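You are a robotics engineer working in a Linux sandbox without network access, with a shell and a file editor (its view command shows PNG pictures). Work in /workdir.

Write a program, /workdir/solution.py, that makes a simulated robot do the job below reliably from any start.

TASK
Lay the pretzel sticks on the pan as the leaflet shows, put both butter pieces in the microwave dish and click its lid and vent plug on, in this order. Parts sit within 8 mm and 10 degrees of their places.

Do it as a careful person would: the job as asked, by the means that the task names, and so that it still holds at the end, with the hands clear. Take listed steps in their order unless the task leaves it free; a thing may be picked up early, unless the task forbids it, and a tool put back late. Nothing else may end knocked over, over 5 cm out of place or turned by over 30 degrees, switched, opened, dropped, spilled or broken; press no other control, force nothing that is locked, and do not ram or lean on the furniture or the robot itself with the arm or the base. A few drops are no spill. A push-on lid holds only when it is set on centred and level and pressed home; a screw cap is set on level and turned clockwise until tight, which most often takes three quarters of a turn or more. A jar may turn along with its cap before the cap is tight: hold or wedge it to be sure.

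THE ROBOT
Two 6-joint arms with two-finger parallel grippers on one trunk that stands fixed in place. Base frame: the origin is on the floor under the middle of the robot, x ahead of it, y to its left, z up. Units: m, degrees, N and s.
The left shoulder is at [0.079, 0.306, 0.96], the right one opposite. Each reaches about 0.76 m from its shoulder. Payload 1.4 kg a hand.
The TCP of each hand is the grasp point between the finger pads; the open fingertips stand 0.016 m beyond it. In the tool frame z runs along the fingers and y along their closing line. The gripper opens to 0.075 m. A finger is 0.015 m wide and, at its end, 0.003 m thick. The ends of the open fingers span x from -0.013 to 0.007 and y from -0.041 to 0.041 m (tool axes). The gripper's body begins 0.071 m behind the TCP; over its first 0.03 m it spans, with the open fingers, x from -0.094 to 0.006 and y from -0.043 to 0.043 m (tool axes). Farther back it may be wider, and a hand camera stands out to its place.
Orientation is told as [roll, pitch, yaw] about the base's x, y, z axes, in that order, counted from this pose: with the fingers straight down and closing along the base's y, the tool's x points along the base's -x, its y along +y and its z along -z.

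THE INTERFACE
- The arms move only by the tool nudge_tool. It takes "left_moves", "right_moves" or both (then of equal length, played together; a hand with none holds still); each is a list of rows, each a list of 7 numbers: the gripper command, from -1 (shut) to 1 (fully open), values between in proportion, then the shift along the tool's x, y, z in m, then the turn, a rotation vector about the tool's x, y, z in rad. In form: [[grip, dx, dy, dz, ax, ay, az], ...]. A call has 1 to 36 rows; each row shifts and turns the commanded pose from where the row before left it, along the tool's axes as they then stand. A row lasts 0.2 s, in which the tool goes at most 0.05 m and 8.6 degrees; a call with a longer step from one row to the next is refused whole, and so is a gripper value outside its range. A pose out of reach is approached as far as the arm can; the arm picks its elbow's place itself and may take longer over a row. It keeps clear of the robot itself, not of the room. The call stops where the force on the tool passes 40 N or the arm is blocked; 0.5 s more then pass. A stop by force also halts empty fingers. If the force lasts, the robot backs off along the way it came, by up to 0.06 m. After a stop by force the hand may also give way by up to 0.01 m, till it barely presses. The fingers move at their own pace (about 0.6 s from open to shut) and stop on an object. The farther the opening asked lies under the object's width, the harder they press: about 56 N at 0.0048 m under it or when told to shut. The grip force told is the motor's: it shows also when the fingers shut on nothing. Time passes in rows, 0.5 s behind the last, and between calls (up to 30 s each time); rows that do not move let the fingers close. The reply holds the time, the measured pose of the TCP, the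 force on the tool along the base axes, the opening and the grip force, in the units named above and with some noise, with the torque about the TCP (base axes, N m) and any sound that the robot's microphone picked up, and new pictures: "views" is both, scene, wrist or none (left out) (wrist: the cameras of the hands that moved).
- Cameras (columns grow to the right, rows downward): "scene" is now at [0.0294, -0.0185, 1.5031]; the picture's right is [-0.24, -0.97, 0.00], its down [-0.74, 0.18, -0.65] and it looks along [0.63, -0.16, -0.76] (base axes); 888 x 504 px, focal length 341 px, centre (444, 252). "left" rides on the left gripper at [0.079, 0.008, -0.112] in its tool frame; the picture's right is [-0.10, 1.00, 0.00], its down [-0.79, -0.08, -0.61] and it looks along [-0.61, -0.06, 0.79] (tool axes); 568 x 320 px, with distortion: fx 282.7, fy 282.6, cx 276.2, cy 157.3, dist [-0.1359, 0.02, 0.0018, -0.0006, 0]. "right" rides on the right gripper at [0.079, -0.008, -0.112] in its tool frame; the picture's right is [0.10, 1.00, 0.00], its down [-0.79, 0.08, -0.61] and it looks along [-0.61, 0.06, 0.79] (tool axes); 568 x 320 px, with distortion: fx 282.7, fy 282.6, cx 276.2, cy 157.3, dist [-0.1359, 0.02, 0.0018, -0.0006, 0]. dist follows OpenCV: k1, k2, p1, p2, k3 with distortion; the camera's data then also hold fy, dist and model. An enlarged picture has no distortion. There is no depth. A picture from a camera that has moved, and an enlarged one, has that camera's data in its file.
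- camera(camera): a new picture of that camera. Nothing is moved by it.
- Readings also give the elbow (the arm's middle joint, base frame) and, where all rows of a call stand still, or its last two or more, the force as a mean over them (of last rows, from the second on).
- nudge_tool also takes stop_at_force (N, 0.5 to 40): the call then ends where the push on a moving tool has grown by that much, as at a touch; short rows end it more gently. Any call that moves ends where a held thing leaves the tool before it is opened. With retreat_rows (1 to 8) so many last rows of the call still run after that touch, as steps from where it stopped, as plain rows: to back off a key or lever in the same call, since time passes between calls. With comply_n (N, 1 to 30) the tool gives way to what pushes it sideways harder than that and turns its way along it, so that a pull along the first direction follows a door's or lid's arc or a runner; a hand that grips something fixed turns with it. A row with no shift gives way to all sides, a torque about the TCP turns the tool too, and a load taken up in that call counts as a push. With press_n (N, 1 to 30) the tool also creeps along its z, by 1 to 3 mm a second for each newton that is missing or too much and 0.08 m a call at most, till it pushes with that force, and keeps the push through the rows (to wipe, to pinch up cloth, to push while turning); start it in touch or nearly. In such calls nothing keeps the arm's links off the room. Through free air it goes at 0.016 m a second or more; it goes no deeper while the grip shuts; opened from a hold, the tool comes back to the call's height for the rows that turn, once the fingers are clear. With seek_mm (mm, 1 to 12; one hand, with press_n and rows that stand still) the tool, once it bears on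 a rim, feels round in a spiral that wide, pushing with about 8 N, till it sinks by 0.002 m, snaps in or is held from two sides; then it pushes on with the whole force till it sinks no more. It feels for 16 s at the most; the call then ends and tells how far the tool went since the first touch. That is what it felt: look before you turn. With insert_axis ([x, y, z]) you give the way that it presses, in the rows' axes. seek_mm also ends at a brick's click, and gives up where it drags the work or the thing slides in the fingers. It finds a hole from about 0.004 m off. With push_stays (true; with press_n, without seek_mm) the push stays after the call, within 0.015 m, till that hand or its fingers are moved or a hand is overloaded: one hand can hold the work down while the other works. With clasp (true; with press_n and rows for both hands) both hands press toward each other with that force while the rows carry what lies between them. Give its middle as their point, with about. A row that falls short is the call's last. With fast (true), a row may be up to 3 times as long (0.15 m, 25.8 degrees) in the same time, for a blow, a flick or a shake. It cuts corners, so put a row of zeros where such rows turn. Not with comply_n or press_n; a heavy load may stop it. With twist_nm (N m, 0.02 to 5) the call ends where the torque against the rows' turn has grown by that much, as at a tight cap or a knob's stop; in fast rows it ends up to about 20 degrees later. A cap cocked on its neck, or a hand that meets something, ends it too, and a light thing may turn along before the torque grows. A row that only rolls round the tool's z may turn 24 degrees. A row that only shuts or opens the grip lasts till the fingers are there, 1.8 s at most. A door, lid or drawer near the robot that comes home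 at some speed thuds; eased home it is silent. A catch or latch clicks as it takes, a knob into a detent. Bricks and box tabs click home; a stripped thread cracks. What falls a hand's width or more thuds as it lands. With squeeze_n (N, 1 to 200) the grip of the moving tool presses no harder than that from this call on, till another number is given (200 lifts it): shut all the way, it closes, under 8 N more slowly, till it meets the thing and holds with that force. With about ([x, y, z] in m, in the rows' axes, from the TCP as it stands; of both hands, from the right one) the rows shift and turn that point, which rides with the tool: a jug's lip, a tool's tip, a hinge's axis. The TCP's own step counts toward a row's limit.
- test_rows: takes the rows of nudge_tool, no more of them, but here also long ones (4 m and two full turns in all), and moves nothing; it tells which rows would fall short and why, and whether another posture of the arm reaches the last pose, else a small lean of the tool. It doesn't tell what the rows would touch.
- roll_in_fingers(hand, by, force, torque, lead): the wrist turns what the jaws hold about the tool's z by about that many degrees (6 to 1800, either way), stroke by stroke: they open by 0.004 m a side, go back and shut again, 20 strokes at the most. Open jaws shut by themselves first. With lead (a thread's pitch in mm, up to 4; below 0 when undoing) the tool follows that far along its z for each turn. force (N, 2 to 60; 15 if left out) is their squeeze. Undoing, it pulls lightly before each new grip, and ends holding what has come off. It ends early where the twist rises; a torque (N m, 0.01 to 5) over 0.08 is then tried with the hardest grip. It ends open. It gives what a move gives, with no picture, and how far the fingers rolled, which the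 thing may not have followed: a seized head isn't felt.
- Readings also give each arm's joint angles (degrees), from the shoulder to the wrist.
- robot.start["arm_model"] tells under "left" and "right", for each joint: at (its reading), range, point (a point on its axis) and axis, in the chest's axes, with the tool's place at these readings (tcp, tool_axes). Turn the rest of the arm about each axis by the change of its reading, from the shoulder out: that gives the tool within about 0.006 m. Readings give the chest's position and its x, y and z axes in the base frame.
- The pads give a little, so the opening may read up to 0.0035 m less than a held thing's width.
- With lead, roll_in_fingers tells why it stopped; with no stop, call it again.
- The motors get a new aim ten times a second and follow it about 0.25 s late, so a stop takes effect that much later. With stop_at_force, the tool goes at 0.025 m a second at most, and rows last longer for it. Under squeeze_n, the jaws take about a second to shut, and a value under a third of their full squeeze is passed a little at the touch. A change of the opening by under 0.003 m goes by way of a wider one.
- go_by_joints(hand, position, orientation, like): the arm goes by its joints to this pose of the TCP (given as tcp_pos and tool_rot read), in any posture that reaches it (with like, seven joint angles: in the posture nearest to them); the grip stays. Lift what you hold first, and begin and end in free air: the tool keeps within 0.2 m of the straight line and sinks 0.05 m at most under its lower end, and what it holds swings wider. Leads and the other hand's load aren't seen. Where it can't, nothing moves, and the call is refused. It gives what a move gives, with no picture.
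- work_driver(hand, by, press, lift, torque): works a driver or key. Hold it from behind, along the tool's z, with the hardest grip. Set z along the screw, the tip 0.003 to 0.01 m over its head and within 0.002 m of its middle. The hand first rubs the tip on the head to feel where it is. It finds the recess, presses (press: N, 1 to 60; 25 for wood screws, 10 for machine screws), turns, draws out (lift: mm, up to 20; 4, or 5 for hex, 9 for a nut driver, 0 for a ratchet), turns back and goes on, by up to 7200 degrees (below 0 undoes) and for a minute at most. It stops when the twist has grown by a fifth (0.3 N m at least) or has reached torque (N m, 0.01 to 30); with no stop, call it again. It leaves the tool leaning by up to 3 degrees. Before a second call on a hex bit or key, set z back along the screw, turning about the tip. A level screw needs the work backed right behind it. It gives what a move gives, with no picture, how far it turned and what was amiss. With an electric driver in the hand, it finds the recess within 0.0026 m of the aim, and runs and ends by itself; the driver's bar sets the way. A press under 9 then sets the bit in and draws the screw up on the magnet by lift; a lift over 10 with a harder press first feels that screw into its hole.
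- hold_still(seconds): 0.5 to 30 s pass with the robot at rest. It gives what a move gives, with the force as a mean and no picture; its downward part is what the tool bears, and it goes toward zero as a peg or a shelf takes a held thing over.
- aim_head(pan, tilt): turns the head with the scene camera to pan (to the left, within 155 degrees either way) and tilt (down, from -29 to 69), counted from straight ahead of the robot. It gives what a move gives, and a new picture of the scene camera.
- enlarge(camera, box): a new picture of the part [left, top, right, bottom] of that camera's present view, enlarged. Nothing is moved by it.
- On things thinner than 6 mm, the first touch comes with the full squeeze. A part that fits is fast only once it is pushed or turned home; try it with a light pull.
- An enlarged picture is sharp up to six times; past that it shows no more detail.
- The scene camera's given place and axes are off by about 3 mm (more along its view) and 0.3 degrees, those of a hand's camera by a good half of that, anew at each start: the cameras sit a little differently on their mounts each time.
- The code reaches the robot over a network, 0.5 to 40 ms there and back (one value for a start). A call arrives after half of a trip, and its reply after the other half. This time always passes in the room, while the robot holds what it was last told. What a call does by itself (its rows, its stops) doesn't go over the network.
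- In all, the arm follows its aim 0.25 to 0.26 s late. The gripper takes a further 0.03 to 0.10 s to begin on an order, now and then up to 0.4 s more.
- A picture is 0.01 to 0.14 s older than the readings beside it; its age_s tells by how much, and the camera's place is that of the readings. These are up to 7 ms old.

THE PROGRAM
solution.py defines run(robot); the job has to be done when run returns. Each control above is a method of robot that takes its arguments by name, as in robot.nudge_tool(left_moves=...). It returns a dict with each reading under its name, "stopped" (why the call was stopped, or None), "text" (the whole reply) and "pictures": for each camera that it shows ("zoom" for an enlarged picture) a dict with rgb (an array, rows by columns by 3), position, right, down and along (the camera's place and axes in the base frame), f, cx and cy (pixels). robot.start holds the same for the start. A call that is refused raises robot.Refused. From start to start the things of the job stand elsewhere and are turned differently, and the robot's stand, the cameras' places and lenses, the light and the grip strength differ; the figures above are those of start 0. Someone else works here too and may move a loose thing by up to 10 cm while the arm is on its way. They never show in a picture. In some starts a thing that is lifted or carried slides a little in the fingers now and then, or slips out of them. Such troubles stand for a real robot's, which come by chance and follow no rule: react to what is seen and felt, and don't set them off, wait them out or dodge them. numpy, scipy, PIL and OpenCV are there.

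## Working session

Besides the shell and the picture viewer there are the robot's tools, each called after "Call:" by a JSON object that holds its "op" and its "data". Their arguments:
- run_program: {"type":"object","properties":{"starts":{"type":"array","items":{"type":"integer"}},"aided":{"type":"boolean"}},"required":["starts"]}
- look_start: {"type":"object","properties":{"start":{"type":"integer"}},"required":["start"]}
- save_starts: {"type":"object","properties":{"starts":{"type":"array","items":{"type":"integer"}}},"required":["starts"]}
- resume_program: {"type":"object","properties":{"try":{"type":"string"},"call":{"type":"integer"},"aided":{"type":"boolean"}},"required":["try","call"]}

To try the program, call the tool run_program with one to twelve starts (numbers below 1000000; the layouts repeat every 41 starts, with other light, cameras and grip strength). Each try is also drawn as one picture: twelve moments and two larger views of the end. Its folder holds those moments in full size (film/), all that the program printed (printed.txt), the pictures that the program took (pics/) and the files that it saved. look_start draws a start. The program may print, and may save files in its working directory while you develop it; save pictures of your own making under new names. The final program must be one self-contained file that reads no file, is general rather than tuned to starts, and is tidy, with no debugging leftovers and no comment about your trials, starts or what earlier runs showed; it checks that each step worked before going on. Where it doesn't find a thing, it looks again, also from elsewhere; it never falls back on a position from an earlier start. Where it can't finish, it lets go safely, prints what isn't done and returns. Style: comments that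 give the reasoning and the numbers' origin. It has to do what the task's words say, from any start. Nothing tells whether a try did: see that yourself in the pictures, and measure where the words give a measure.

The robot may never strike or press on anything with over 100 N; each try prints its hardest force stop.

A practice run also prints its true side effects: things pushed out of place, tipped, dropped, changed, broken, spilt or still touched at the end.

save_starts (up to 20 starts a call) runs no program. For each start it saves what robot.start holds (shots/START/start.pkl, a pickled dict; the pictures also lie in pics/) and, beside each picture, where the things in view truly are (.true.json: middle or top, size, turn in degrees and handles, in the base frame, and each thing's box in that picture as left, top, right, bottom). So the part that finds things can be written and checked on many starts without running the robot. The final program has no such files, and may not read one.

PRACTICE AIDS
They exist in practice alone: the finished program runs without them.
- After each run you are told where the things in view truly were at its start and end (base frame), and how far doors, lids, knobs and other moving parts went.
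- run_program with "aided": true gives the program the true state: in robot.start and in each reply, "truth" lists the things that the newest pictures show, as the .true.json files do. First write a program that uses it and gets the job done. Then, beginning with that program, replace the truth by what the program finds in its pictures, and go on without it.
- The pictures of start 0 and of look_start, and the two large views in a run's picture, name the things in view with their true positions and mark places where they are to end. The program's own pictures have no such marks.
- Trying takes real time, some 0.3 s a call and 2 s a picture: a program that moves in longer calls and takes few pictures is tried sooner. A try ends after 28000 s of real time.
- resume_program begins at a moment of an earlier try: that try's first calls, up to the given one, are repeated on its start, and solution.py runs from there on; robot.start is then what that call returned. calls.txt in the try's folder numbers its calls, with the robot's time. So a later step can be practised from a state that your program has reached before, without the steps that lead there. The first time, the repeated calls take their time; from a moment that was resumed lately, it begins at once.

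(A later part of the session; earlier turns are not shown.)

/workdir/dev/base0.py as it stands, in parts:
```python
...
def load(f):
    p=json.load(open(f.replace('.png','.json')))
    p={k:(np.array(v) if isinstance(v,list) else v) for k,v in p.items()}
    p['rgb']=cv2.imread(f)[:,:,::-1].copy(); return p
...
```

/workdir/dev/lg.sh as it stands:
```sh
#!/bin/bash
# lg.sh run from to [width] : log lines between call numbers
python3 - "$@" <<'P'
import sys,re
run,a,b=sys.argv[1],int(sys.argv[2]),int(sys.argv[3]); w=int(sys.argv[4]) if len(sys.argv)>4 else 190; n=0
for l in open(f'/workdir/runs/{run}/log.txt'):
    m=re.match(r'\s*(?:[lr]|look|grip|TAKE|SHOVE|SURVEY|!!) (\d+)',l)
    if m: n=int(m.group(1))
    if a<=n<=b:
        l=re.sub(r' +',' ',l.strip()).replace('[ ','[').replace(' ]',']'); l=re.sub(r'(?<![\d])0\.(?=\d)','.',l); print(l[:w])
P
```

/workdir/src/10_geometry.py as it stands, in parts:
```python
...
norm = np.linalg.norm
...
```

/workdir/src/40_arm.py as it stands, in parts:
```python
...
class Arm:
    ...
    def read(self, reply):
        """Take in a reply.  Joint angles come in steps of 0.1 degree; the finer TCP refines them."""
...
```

View /tmp/m.png

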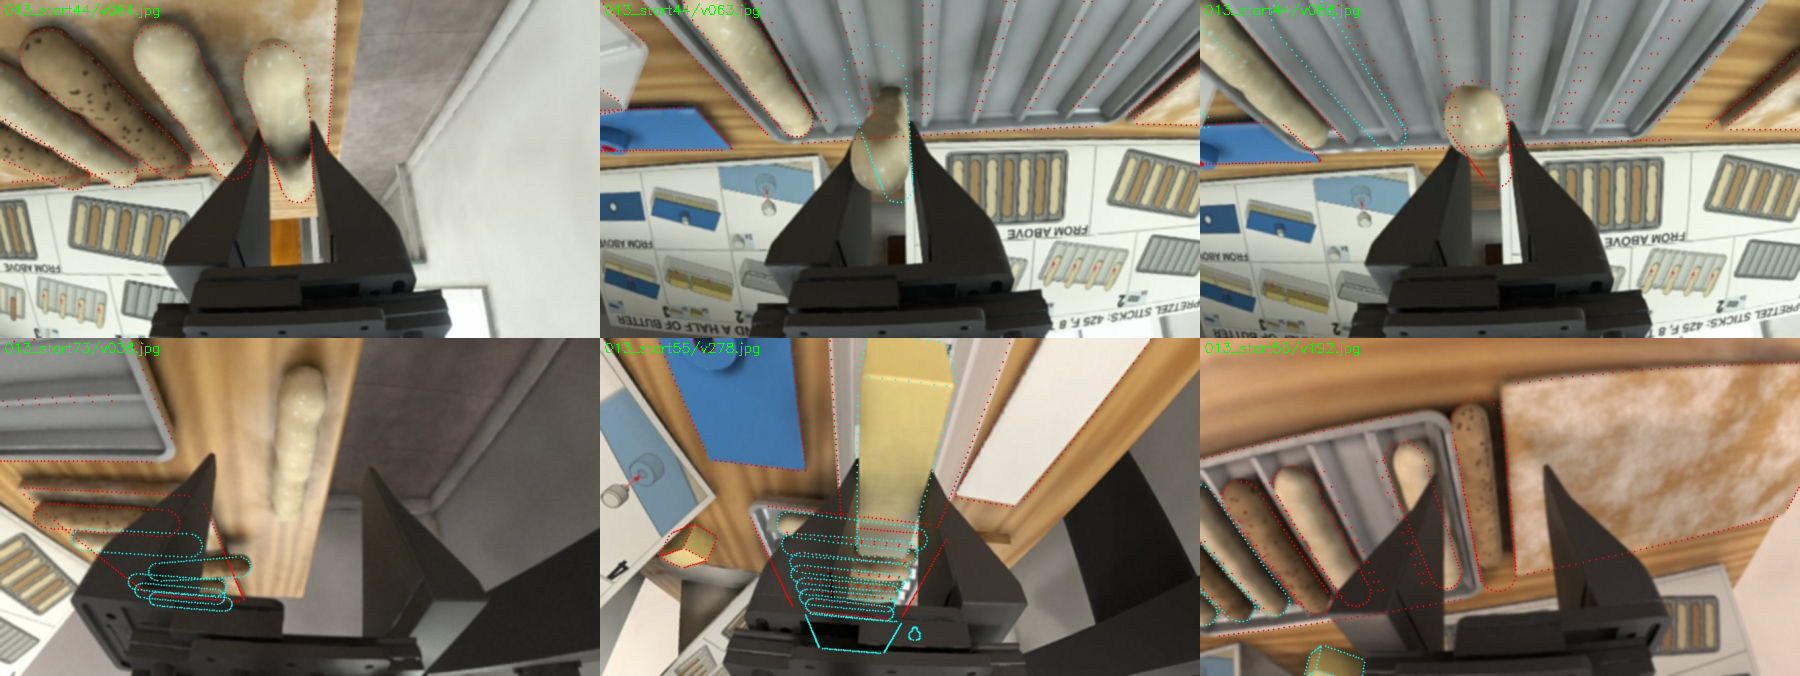

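```bash
cd /workdir && cat > dev/grips.py <<'E'
import pickle,sys,re,numpy as np
for run in sys.argv[1:]:
    R,V=pickle.load(open(f'runs/{run}/rec.pkl','rb')); log=open(f'runs/{run}/log.txt').read(); print(run)
    takes=[(int(m[0]),m[1][:2],m[2],m[3]) for m in re.findall(r'TAKE (\d+) (\w+).*grasp \((\S+) \S+ \S+ (p\S+)',log)]
    for i,(n,name,k,rep) in enumerate(R):
        if 'squeeze_n' in k:
            h='left' if 'left_moves' in k else 'right'; seq=[]; tl=[]
            for m,nm,kk,r in R[i:]:
                if nm=='nudge_tool':
                    if kk.get(h+'_moves',[[-1]])[0][0]>k[h+'_moves'][-1][0]+.03: break
                    g='%.1f'%(r[h+'_finger_gap']*1e3)
                    if not seq or not seq[-1].startswith(g): seq.append(g+'/%.0f'%r[h+'_gripper_force'])
                if nm=='camera' and 'truth' in r:
                    v=[v for v in V if v['n']==m]
                    if v:
                        tool=v[0]['tool']; t=min(r['truth'],key=lambda t:np.linalg.norm(np.array(t['centre'])-tool[:3,3])); d=np.array(t['centre'])-tool[:3,3]
                        f=-tool[:3,0]*(1,1,0); f/=np.linalg.norm(f); tl.append('(%.0f %.0f t%d)'%(d@f*1e3,d[2]*1e3,t['tilt']))
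            print(' ',n,*[t for t in takes if t[0]<n][-1][1:],' '.join(seq),*tl)
E
python3 dev/grips.py 013_start44 013_start55 013_start71; grep -h "!!" runs/013_start{44,55,71}/log.txt | cut -c1-100; dev/lg.sh 013_start55 71 86 150 | grep -v "^[lr] "; dev/lg.sh 013_start55 278 278;  grep -A1 -m1 "SETBACK the whole" runs/013_start71/log.txt | cut -c1-200
```

```text
013_start44
  37 sa -0.004 p15 21.4/6 (5 -8 t9) (4 -8 t2) (3 -8 t3)
  59 sa -0.021 p30 21.4/6 20.1/7 (17 -9 t0) (15 -25 t44) (18 -20 t28) (23 -14 t17)
013_start55
  40 sa -0.022 p35 21.4/6 (19 -8 t0) (15 -11 t4) (16 -10 t4)
  71 sa -0.005 p20 20.2/8 18.9/7 (4 -9 t1) (2 -9 t1) (2 -8 t1)
  94 sa -0.004 p10 22.1/5 (-0 -12 t0) (-3 -10 t1) (-2 -11 t0)
  121 sa -0.004 p10 22.1/4 (1 -12 t1) (-1 -12 t7) (-0 -12 t7)
  143 ry -0.004 p10 21.8/12 20.5/8 (7 -10 t0) (-1 -10 t0) (-2 -11 t0)
  173 ry -0.019 p15 22.1/6 (15 -8 t0) (16 -8 t0) (15 -8 t0)
  197 ry -0.033 p0 0.0/0
  208 ry -0.004 p15 0.0/12
  223 ry 0.012 p0 19.2/9 18.9/7 (-15 -19 t109) (-12 -19 t126) (-12 -19 t126)
  246 ry -0.004 p15 19.2/11 16.6/7 (7 -8 t144) (4 -8 t144) (3 -9 t144)
  274 wh -0.005 p15 29.4/12 (10 -16 t11) (10 -16 t1)
013_start71
  38 sa -0.005 p20 21.1/6 (2 -8 t1) (-2 -8 t1) (-2 -7 t1)
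  64 sa -0.007 p35 21.1/6 (12 -9 t0) (6 -10 t0) (6 -9 t1)
  92 sa -0.022 p40 22.0/5 22.3/5 (18 -9 t0) (18 -9 t16) (18 -9 t16)
  120 sa -0.022 p40 19.8/7 (20 -8 t0) (20 -8 t0) (20 -8 t0)
  148 sa -0.037 p40 20.1/9 (39 -13 t18) (40 -13 t27) (40 -12 t27)
  174 sa -0.021 p30 22.3/4 (17 -10 t0) (18 -10 t0) (18 -10 t1)
  201 ry -0.004 p15 22.0/5 (-1 -8 t0) (-4 -8 t1) (-5 -8 t0)
  225 sa -0.022 p40 19.8/12 16.7/5 (20 -25 t6) (22 -23 t2) (22 -22 t2)
  249 sa -0.022 p40 19.5/5 (26 -20 t10) (30 -17 t3) (30 -15 t2)
  277 sa -0.037 p40 0.0/24
  288 sa -0.037 p40 18.3/8 (35 -17 t10) (35 -18 t3) (36 -18 t4)
  312 ry -0.022 p35 22.0/6 (27 -11 t0) (20 -12 t1) (21 -11 t0)
  337 ry -0.037 p40 22.3/4 (32 -11 t0) (32 -12 t0) (32 -12 t1)
  362 ry -0.022 p35 22.0/5 (17 -10 t1) (17 -10 t0) (18 -9 t1)
  387 wh -0.005 p15 29.8/10 (-6 -13 t0) (15 -13 t5) (14 -13 t7) (15 -13 t6)
  421 ha -0.005 p25 29.5/12 (14 -13 t0) (-5 -15 t7) (-5 -14 t6)
grip 71 (0,) {'squeeze_n': 7} gap 20.2
look 73 d [0. .4 -.3 -.1 -0. .1] | DB 43/.75/.7, SS 37/.46/2.5, SS 40/.43/.6, SS 76/.45/.8 | held [9.4 -0. -8.5 .1 -15.1 .3]
berth c7.6 lean 0 lift 6.0 open 32
look 75 d [.3 .3 -.7 -0. 0. .1] | Pan 154/.82/.8, Lid 109/.68/2.6, Dish 47/.85/.4, SS 66/.52/2.5, SS 40/.63/.7, xRS 30/.16/3.5 | held [.2 0. 0. -0. -0
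berth c7.7 lean 0 lift 6.0 open 32
look 77 d [.3 .2 -.4 0. -0. -0.] | Pan 165/.78/.4, Lid 101/.62/1.8, Dish 35/.85/.7, SS 76/.38/2.7, SS 40/.68/.7 | held [.2 0. 0. -0. -.1 -0.]
berth c7.6 lean 0 lift 6.0 open 32
grip 81 (.0315,) {} gap 31.0
look 83 d [-.7 -.7 -.1 -.1 0. -.1] | Pan 181/.82/.9, Lid 109/.68/1.2, Dish 46/.85/.6, HB 61/.67/1.2, SS 65/.53/.6, SS 62/.36/3.5, xRS 24/.16/2.6
SURVEY 86 15 butter board (.352 -.311 .725 y85 t0) s.34; salted stick (.471 -.056 .741 y0 t0) s.23
TAKE 86 salted stick (.457 .386 .750 y-0 t0) left cost 12.2 grasp (-.004 .000 .010 p10 y0 r0) to pan (.041 .000 .015 y90 t0) t=302
berth c5.1 lean 0 lift 1.5 open 34
look 278 d [.5 -.8 .3 -.1 .1 -.1] | Pan 23/.89/.7, Lid 77/.89/1.7, Dish 44/.98/1.4, ~BB 66/.61/5.3, xWB 48/.28/.7, HB 51/.59/2.1 | held [0. 0. -0. -0. -0. 0.]
TRUTH sa[41 -2 7 y0 t0] ry[82 -1 7 y0 t0] sa[-40 0 7 y0 t0] ry[1 1 7 y-0 t0] sa[122 -2 7 y0 t0] ry[-81 1 7 y0 t145] sa[-124 -2 7 y0 t0] wh[26 -132 -2 y7 t10] ha[-229 231 -7 y34 t0] mi[23 103
END calls 278 t=763 cpu 204
SETBACK the whole butter stick is not where it was expected
   look 392 d [-1.3 -0.8 -1.1  0.   0.2 -0.1] | Pan 22/0.91/2.0, Lid 101/0.91/2.4, Dish 43/0.97/1.5, BB 52/0.72/2.6, xWB 53/0.27/1.4, HB 81/0.58/0.9, xPlug 80/0.28/0.4 | held [-0.  0.  0.  0. -0. -0.]
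```

```bash
cd /workdir && wc -l src/*.py && cat build.sh && cat src/10_*.py src/20_*.py
```

```text
  136 src/10_geometry.py
  332 src/20_shapes.py
  295 src/30_estimate.py
  275 src/40_arm.py
  275 src/50_survey.py
  239 src/60_plan.py
  263 src/70_job.py
 1815 total
#!/bin/bash
# build.sh [dev files...] : concatenates src/*.py (and dev hooks) into solution.py
out=${OUT:-solution.py}
: > $out
first=1
for f in src/*.py "$@"; do
  [ $first = 1 ] || printf '\n\n' >> $out
  first=0
  cat $f >> $out
done
python3 -m py_compile $out && wc -l $out
"""Lay the pretzel sticks on the pan, put the butter in the dish, click on its lid and vent plug.

The job runs as a loop: survey the table with the head camera, take the first step that is not
done, do it, survey again.  A slip, a drop or a thing moved by someone else thus needs no special
plan: the next survey shows it.

The arms' readings are off by millimetres and degrees, so the true pose of each hand is estimated.
Edge models of the things are fitted to every picture, and one Kalman filter holds the things'
poses together with the errors of both arms and all cameras.

Units are m, rad and N; a pose is a 4x4 matrix; a twist is (shift, rotation vector) about the
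origin of the pose that it changes.
"""
import collections
import functools
import itertools
import math

import cv2
import numpy as np
from scipy import fft
from scipy.optimize import linprog
from scipy.spatial.transform import Rotation

MM = 0.001
DEG = math.pi / 180
UP = np.array([0.0, 0.0, 1.0])
inv = np.linalg.inv
norm = np.linalg.norm


class Setback(Exception):
    """A step didn't go as planned; the table has to be looked at again."""


# ---------------------------------------------------------------------------------------------
# Poses
# ---------------------------------------------------------------------------------------------

def turn(rotation_vector):
    return cv2.Rodrigues(np.array(rotation_vector, float))[0]


def frame(position=(0, 0, 0), rotation=np.eye(3)):
    pose = np.eye(4)
    pose[:3, :3], pose[:3, 3] = rotation, position
    return pose


def flat(x, y, z, yaw=0.0):
    return frame((x, y, z), turn((0, 0, yaw)))


def yaw_of(pose):
    return math.atan2(pose[1, 0], pose[0, 0])


def tilt_of(pose):
    return math.acos(np.clip(pose[2, 2], -1, 1))


def apply(pose, points):
    return np.asarray(points) @ pose[:3, :3].T + pose[:3, 3]


def raised(pose, height):
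    return frame(pose[:3, 3] + height * UP, pose[:3, :3])


def twisted(pose, twist):
    return frame(pose[:3, 3] + twist[:3], turn(twist[3:]) @ pose[:3, :3])


def twist_to(goal, pose):
    rotation = Rotation.from_matrix(goal[:3, :3] @ pose[:3, :3].T)
    return np.r_[goal[:3, 3] - pose[:3, 3], rotation.as_rotvec()]


def lever(offset):
    """Matrix that tells a twist about one point as a twist about the point `offset` away."""
    x, y, z = offset
    matrix = np.eye(6)
    matrix[:3, 3:] = [[0, z, -y], [-z, 0, x], [y, -x, 0]]
    return matrix


def axes_of(pose):
    """Matrix that turns a twist from the pose's own axes into the base's."""
    return np.kron(np.eye(2), pose[:3, :3])


def spread(mm, degrees):
    """Standard deviations of a twist, from three (or one) lengths and three (or one) angles."""
    return np.r_[np.broadcast_to(mm, 3) * MM, np.broadcast_to(degrees, 3) * DEG]


def unit(vectors):
    return vectors / (norm(vectors, axis=-1, keepdims=True) + 1e-12)


class Box:
    """A box with edges rounded by `radius`: the one solid used for clearance and occlusion."""

    def __init__(self, pose, half, radius=0.0):
        self.pose, self.half, self.radius = pose, np.array(half, float), radius

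    @staticmethod
    def between(low, high):
        return Box(frame(np.add(low, high) / 2), np.abs(np.subtract(high, low)) / 2)

    @property
    def top(self):
        return self.pose[2, 3] + self.half[2] + self.radius

    def at(self, pose):
        return Box(pose @ self.pose, self.half, self.radius)

    def local(self, points):
        return (points - self.pose[:3, 3]) @ self.pose[:3, :3]

    def distance(self, points):
        beyond = np.abs(self.local(points)) - self.half
        return norm(np.maximum(beyond, 0), axis=-1) + np.minimum(beyond.max(-1), 0) - self.radius

    def hides(self, points, eye):
        start = self.local(eye)
        ray = self.local(points) - start + 1e-12
        half = self.half + self.radius
        a, b = (-half - start) / ray, (half - start) / ray
        enter, leave = np.minimum(a, b).max(1), np.maximum(a, b).min(1)
        return (enter < leave) & (enter < 1) & (leave > 0)

    def grid(self, step):
        """Points throughout the box (without its rounding), at most `step` apart."""
        ticks = [np.linspace(-h, h, 1 + math.ceil(2 * h / step)) for h in self.half]
        return apply(self.pose, np.stack(np.meshgrid(*ticks), -1).reshape(-1, 3))
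# ---------------------------------------------------------------------------------------------
# The things.  Their sizes are measured on the parts, in enlarged pictures.
# ---------------------------------------------------------------------------------------------

TABLE = 0.725                       # height of the table top
STICK_RADIUS = 0.0115               # a stick's axis lies this far above what it rests on
FLUTE_PITCH = 0.041
PAN_FLOOR = 0.004
BUTTER_HALF = 0.016                 # half the side of the square cross-section
DISH_FLOOR, DISH_RIM = 0.002, 0.046
DIVIDER = 0.030                     # from the dish's middle, along its x axis
LID_TOP, LID_PLATE = 0.010, 0.003   # the plate's top face over the lid's foot; its thickness
KNOB_RADIUS, KNOB_TOP = 0.016, 0.015
HEAD_RADIUS, HEAD_HALF = 0.011, 0.0065
STEM_RADIUS, STEM_LENGTH = 0.005, 0.010

# How an edge shows: where the thing's own colour ends, as any step, as a step down or up in
# brightness going outward, or as a thin bright line.
OUTLINE, CREASE, BRIGHT, DARK, LINE = range(5)


def edge_rows(points, along, outward, look):
    """Edge points as rows: place (3), direction (3), outward direction (3), look."""
    columns = [np.broadcast_to(part, np.shape(points)) for part in (points, along, outward)]
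    return np.hstack(columns + [np.full((len(points), 1), look)])


def straight(a, b, outward, look, step=0.004):
    a, b = np.array(a, float), np.array(b, float)
    count = max(2, int(norm(b - a) / step))
    return edge_rows(a + np.outer((np.arange(count) + 0.5) / count, b - a), unit(b - a), outward, look)


def rectangle(half_x, half_y, z, corner, look, step=0.005):
    """A level rectangle without its corners, which are rounded."""
    x, y = half_x - corner, half_y - corner
    return np.vstack([side for s in (-1, 1) for side in (
        straight((-x, s * half_y, z), (x, s * half_y, z), (0, s, 0), look, step),
        straight((s * half_x, -y, z), (s * half_x, y, z), (s, 0, 0), look, step * 0.6))])


def circle(radius, z, look, count=40):
    angles = np.arange(count) * 2 * math.pi / count
    outward = np.c_[np.cos(angles), np.sin(angles), np.zeros(count)]
    return edge_rows(radius * outward + z * UP, np.cross(UP, outward), outward, look)


def box_edges(box, eye, step=0.004, creases=True):
    """An edge is outline if one of its two faces is turned to the eye, a crease if both are."""
    eye, axes, rows = box.local(eye), np.eye(3), []
    for i, j, k in ((0, 1, 2), (1, 2, 0), (2, 0, 1)):
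        for a, b in itertools.product((-1, 1), repeat=2):
            facing = int(a * eye[i] > box.half[i]) + int(b * eye[j] > box.half[j])
            if facing == 1 or (facing == 2 and creases):
                outward = a * axes[i] + b * axes[j]
                middle, reach = box.pose[:3, 3] + outward * box.half, 0.92 * axes[k] * box.half
                rows.append(straight(middle - reach, middle + reach, outward,
                                     OUTLINE if facing == 1 else CREASE, step))
    return np.vstack(rows)


def cylinder_edges(radius, low, high, chamfer, eye):
    """Outline of a chamfered cylinder about z: in each direction across the view, its farthest point."""
    view = unit(eye - (low + high) / 2 * UP)
    across = unit(np.cross(view, UP + 1e-6))
    angles = (np.arange(48) + 0.5) * math.pi / 24
    outward = np.outer(np.cos(angles), across) + np.outer(np.sin(angles), np.cross(view, across))
    outward += view * radius / norm(eye)            # the rays that graze it fan out from the eye
    end = np.abs(outward[:, 2]) > norm(outward[:, :2], axis=1)
    z = np.where(outward[:, 2] > 0, high - chamfer * ~end, low + chamfer * ~end)
    points = unit(outward * (1, 1, 0)) * (radius - chamfer * end)[:, None] + np.outer(z, UP)
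    sides = [straight(s * radius * across + (low + chamfer) * UP, s * radius * across + (high - chamfer) * UP,
                      s * across, OUTLINE, 0.0018) for s in (-1, 1)]
    return np.vstack([edge_rows(points, np.cross(view, outward), outward, OUTLINE)] + sides)


def walls(half_x, half_y, thickness, height):
    return [wall for s in (-1, 1) for wall in (
        Box.between((-half_x, s * half_y, 0), (half_x, s * (half_y - thickness), height)),
        Box.between((s * half_x, -half_y, 0), (s * (half_x - thickness), half_y, height)))]


class Thing:
    """A thing with its estimated pose; x runs along its long side.

    colour: (log R/G, log G/B) with the pan's grey as zero; tint: how far that varies over it.
    face: its top as a rounded rectangle: half length, half width, corner radius, z.
    foot: how far its origin lies above what it rests on.
    period: the turn about z after which it looks and serves the same.
    roughness: how far a fitted pose may be off because the edge model is not exact, in
    mm across the view, mm along the view and degrees.  softness: by what share its width may be off.
    least_quality: of a fit that shows it to be there.
    """
    name, count, solids = "", 1, ()
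    colour, tint = (0.0, 0.0), 0.06
    foot, period = 0.0, math.pi
    roughness, softness, least_quality = (0.15, 0.3, 0.12), 0.0, 0.3

    def __init__(self, pose):
        self.pose = pose            # in the base frame, or in the tool frame while held
        self.holder = None

    @property
    def place(self):
        return self.pose if self.holder is None else self.holder.pose @ self.pose

    @property
    def centre(self):
        return self.place[:3, 3]

    def boxes(self):
        place = self.place
        return [solid.at(place) for solid in self.solids]

    def edges(self, eye):
        return box_edges(self.solids[0], eye)

    def off(self, pose):
        """How far it is from that pose: (distance, angle)."""
        local = inv(pose) @ self.place
        yaw = (yaw_of(local) + self.period / 2) % self.period - self.period / 2
        return norm(local[:3, 3]), math.hypot(yaw, tilt_of(local))

    def shows_as(self, find, view):
        """Whether its ends show where those of the find do, within the head camera's error."""
        reach = self.face[0] - self.face[2]
        own, other = (view.slide(apply(thing.pose, [(-reach, 0, self.face[3]), (reach, 0, self.face[3])]), TABLE)
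                      for thing in (self, find))
        return min(norm(own - ends, axis=1).mean() for ends in (other, other[::-1])) < 0.007


class Pan(Thing):
    name, tint, face = "pan", 0.09, (0.154, 0.093, 0.016, 0.0174)
    ridges = (np.arange(8) - 3.5) * FLUTE_PITCH
    solids = ([Box.between((-0.15, -0.088, 0), (0.15, 0.088, PAN_FLOOR))] + walls(0.1525, 0.091, 0.006, 0.018)
              + [Box.between((x - 0.0025, -0.085, 0), (x + 0.0025, 0.085, 0.013)) for x in ridges])
    lines = np.vstack([rectangle(0.1542, 0.0928, 0.0174, 0.02, OUTLINE, 0.006)] + [
        straight((x + s * 0.0022, -0.07, 0.0132), (x + s * 0.0022, 0.07, 0.0132), (s, 0, 0), BRIGHT, 0.012)
        for x in ridges[1:-1] for s in (-1, 1)])

    def edges(self, eye):
        return self.lines

    @staticmethod
    def flute(number):
        """Pose, on the pan, of a stick that lies in flute 0 to 6."""
        return flat((number - 3) * FLUTE_PITCH, 0, PAN_FLOOR + STICK_RADIUS, math.pi / 2)


class Dish(Thing):
    name, colour, tint = "dish", (0.09, 0.13), 0.09
    face, roughness = (0.1023, 0.0353, 0.007, DISH_RIM), (0.25, 0.6, 0.25)
    solids = [Box.between((-0.103, -0.036, 0), (0.103, 0.036, DISH_FLOOR))] + walls(0.103, 0.036, 0.002, DISH_RIM)
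    rim = rectangle(0.1023, 0.0353, DISH_RIM - 0.0004, 0.008, LINE, 0.004)

    def edges(self, eye):
        foot = rectangle(0.1025, 0.0355, 0.001, 0.008, OUTLINE)
        foot = foot[((eye - foot[:, :3]) * foot[:, 6:9]).sum(1) > 0]
        return np.vstack([self.rim, foot])


class DoughBoard(Thing):
    name, colour, tint = "dough board", (0.11, 0.17), 0.13
    face, roughness = (0.1675, 0.09, 0.003, 0.014), (0.6, 1.5, 0.4)
    solids = [Box.between((-0.1675, -0.09, 0), (0.1675, 0.09, 0.014))]

    def edges(self, eye):
        return rectangle(0.167, 0.0895, 0.0135, 0.008, BRIGHT, 0.007)


class ButterBoard(Thing):
    name, colour = "butter board", (0.02, 0.03)
    face, roughness = (0.1175, 0.029, 0.001, 0.006), (0.4, 1.0, 0.4)
    solids = [Box.between((-0.1175, -0.029, 0), (0.1175, 0.029, 0.006))]

    def edges(self, eye):
        return box_edges(self.solids[0], eye, 0.005, creases=False)


class Part(Thing):
    """A thing to be picked up.

    sole: points on its underside.  width: between the fingers.  squeeze, weight: N.
    grip_zone: the fingers' lowest corner goes down to the first z; the part ends at the second.
    offsets: how far from the middle, along x, it may be gripped.
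    leans: by what angles about x the fingers may be off square to it as they take it or let go.
    """
    offsets, leans, weight = (0.0,), (0.0,), 0.0

    @property
    def shown_width(self):
        """Dough and butter give between the fingers."""
        return min(self.width, self.holder.gap + 0.0015) if self.holder and self.softness else self.width


def sole(half_x, half_y, z):
    return Box(frame((0, 0, z)), (half_x, half_y, 0)).grid(0.002)


class Stick(Part):
    """A rope of dough, 27 mm wide and 23 mm high, with a shallow spiral groove."""
    face, foot = (0.0725, 0.0135, 0.013, 0.0), STICK_RADIUS
    roughness, softness, least_quality = (0.7, 4.0, 2.0), 0.1, 0.22
    solids, sole = [Box(frame(), (0.060, 0, 0), 0.0125)], sole(0.062, 0.002, -STICK_RADIUS)
    width, squeeze, weight, grip_zone = 0.0265, 7, 0.5, (-0.007, 0.005)
    offsets, leans = np.arange(-3, 4) * 0.015, np.arange(-3, 4) * 8 * DEG

    def edges(self, eye):
        # Scaled by its semi-axes, it is a capsule of radius 1.
        scale = np.array([0.0135, self.shown_width / 2, 0.0112])
        eye = eye / scale
        across = unit(np.cross(eye, (1, 0, 0)))
        angles, rows = np.linspace(-1.3, 1.3, 11), []
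        for s in (-1, 1):
            end = np.array([s * 0.059, 0, 0]) / scale
            rows.append(straight(s * across - end, s * across + end, s * across, OUTLINE, 0.32))
            view = unit(eye - end)
            outward = np.outer(np.cos(angles), s * np.cross(across, view)) + np.outer(np.sin(angles), across)
            rows.append(edge_rows(end + outward, np.cross(view, outward), outward, OUTLINE))
        return np.vstack(rows) * np.r_[np.tile(scale, 3), 1]

    def off(self, pose):
        local = inv(pose) @ self.place
        return norm(local[:3, 3]), math.acos(min(1, abs(local[0, 0])))


class SaltedStick(Stick):
    name, count, colour, flutes = "salted stick", 4, (0.09, 0.19), (0, 2, 4, 6)


class RyeStick(Stick):
    name, count, colour, flutes = "rye stick", 3, (0.19, 0.29), (1, 3, 5)


class Butter(Part):
    colour, tint = (0.09, 0.38), 0.08
    foot, roughness, softness = BUTTER_HALF, (0.25, 1.0, 0.5), 0.04
    width, squeeze, grip_zone, leans = 2 * BUTTER_HALF, 12, (-0.002, BUTTER_HALF), np.arange(-2, 3) * 3 * DEG

    def edges(self, eye):
        return box_edges(Box(frame(), (self.face[0], self.shown_width / 2, BUTTER_HALF)), eye)


class WholeButter(Butter):
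    name, weight, face = "whole butter stick", 1.1, (0.06, BUTTER_HALF, 0.001, BUTTER_HALF)
    solids, sole = [Box(frame(), (0.06, BUTTER_HALF, BUTTER_HALF))], sole(0.059, 0.015, -BUTTER_HALF)
    offsets = np.arange(-2, 3) * 0.015
    bay = flat(-0.035, 0, DISH_FLOOR + BUTTER_HALF)     # its pose in the dish


class HalfButter(Butter):
    name, weight, face = "half butter stick", 0.55, (0.03, BUTTER_HALF, 0.001, BUTTER_HALF)
    solids, sole = [Box(frame(), (0.03, BUTTER_HALF, BUTTER_HALF))], sole(0.029, 0.015, -BUTTER_HALF)
    offsets = np.arange(-1, 2) * 0.015
    bay = flat(0.0655, 0, DISH_FLOOR + BUTTER_HALF)


class Lid(Part):
    """The origin is the middle of the plate's top face, under the knob."""
    name, colour, tint = "lid", (-0.6, -0.36), 0.25
    face, foot, sole = (0.106, 0.039, 0.001, 0.0), LID_TOP, sole(0.106, 0.039, -LID_TOP)
    plate = Box.between((-0.106, -0.039, -LID_PLATE), (0.106, 0.039, 0))
    solids = [plate, Box.between((-0.098, -0.031, -LID_TOP), (0.098, 0.031, 0)),
              Box.between((-0.0125, -0.0125, 0), (0.0125, 0.0125, KNOB_TOP))]
    width, squeeze, weight, grip_zone = 2 * KNOB_RADIUS, 40, 0.5, (0.0025, KNOB_TOP)
    home = flat(0, 0, DISH_RIM + LID_PLATE)             # its pose on the dish

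    def edges(self, eye):
        return np.vstack([box_edges(self.plate, eye, creases=False), circle(0.0055, KNOB_TOP, DARK, 24)])


class Plug(Part):
    """The origin is the middle of the head; the stem points along -z."""
    name, colour, tint = "vent plug", (0.02, 0.05), 0.07
    face, foot, period = (0.012, 0.012, 0.012, 0.001), HEAD_HALF + STEM_LENGTH, 15 * DEG
    roughness = (0.15, 1.5, 2.0)
    solids = [Box(frame(), (0.004, 0.004, 0), HEAD_HALF),
              Box(frame((0, 0, -HEAD_HALF - STEM_LENGTH / 2)), (0, 0, 0), STEM_RADIUS)]
    sole = sole(0.002, 0.002, -foot)
    width, squeeze, grip_zone = 2 * HEAD_RADIUS, 30, (-0.0045, HEAD_HALF)
    home = flat(0, 0, KNOB_TOP + HEAD_HALF + 0.0015)    # its pose on the lid

    def edges(self, eye):
        head = cylinder_edges(HEAD_RADIUS, -HEAD_HALF, HEAD_HALF, 0.0012, eye)
        stem = cylinder_edges(STEM_RADIUS, -self.foot, -HEAD_HALF, 0.0012, eye)

        def covered(rows, radius, low, high):
            ray = unit(rows[:, :3] - eye)
            points = rows[:, None, :3] + np.linspace(-0.03, 0.03, 61)[None, :, None] * ray[:, None]
            return ((norm(points[..., :2], axis=2) < radius + 0.0005)
                    & (points[..., 2] > low - 0.0005) & (points[..., 2] < high + 0.0005)).any(1)

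        return np.vstack([head[~covered(head, STEM_RADIUS, -self.foot, -HEAD_HALF)],
                          stem[~covered(stem, HEAD_RADIUS, -HEAD_HALF, HEAD_HALF)]])

    def off(self, pose):
        local = inv(pose) @ self.place
        return norm(local[:3, 3]), tilt_of(local)


# A finger is a wedge.  From the tip back, in the tool frame: z, x of its slanted edge, thickness.
# Its straight edge, on the camera's side, runs at FINGER_BACK.
FINGER = np.array([(16, -7, 4.0), (10, -11.5, 5.2), (2, -17.5, 6.5), (-8, -24, 8.4), (-18, -30, 11.8),
                   (-30, -37, 17.0), (-45, -55, 22.5), (-60, -88, 25.0)]) * MM
FINGER_BACK = 0.005
TIP = FINGER[0, 0]


class Fingers(Thing):
    """The fingers as their own camera sees them; that tells how the camera sits on its mount."""
    roughness = (0.15, 0.5, 1.0)

    def edges(self, eye):
        rows = []
        for s in (-1, 1):
            face = s * self.holder.gap / 2
            inner = [(FINGER_BACK - MM, face, TIP)] + [(x, face, z) for z, x, _ in FINGER[:5]]
            outer = [(FINGER_BACK, face + s * thickness, z) for z, _, thickness in FINGER[:5]]
            for line, outward in ((inner, (-1, -s, 1)), (outer, (0, s, 0))):
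                rows += [straight(a, b, outward, DARK, 0.0015) for a, b in zip(line, line[1:])]
        return np.vstack(rows)


def furniture(corner):
    """The fixed obstacles, placed from the table's front left corner; the tall ones are 1 cm oversize."""
    spans = [((0.0, 0.0, 0.6), (0.8, -2.0, TABLE)),             # the table
             ((0.035, -0.620, TABLE), (0.081, -0.666, 0.738)),  # the plug's rest, which is fixed to it
             ((0.295, -0.335, 1.02), (0.9, -2.0, 1.12)),        # the shelf that overhangs it
             ((0.040, -0.980, TABLE), (0.31, -1.6, 0.775)),     # the rack to the right, with its slats
             ((0.205, -0.980, TABLE), (0.29, -1.6, 0.860)),     # its gabled boards: shoulders
             ((0.205, -1.020, TABLE), (0.29, -1.6, 0.950))]     # and peaks
    return [Box.between(low, high).at(flat(*corner, 0)) for low, high in spans]
```

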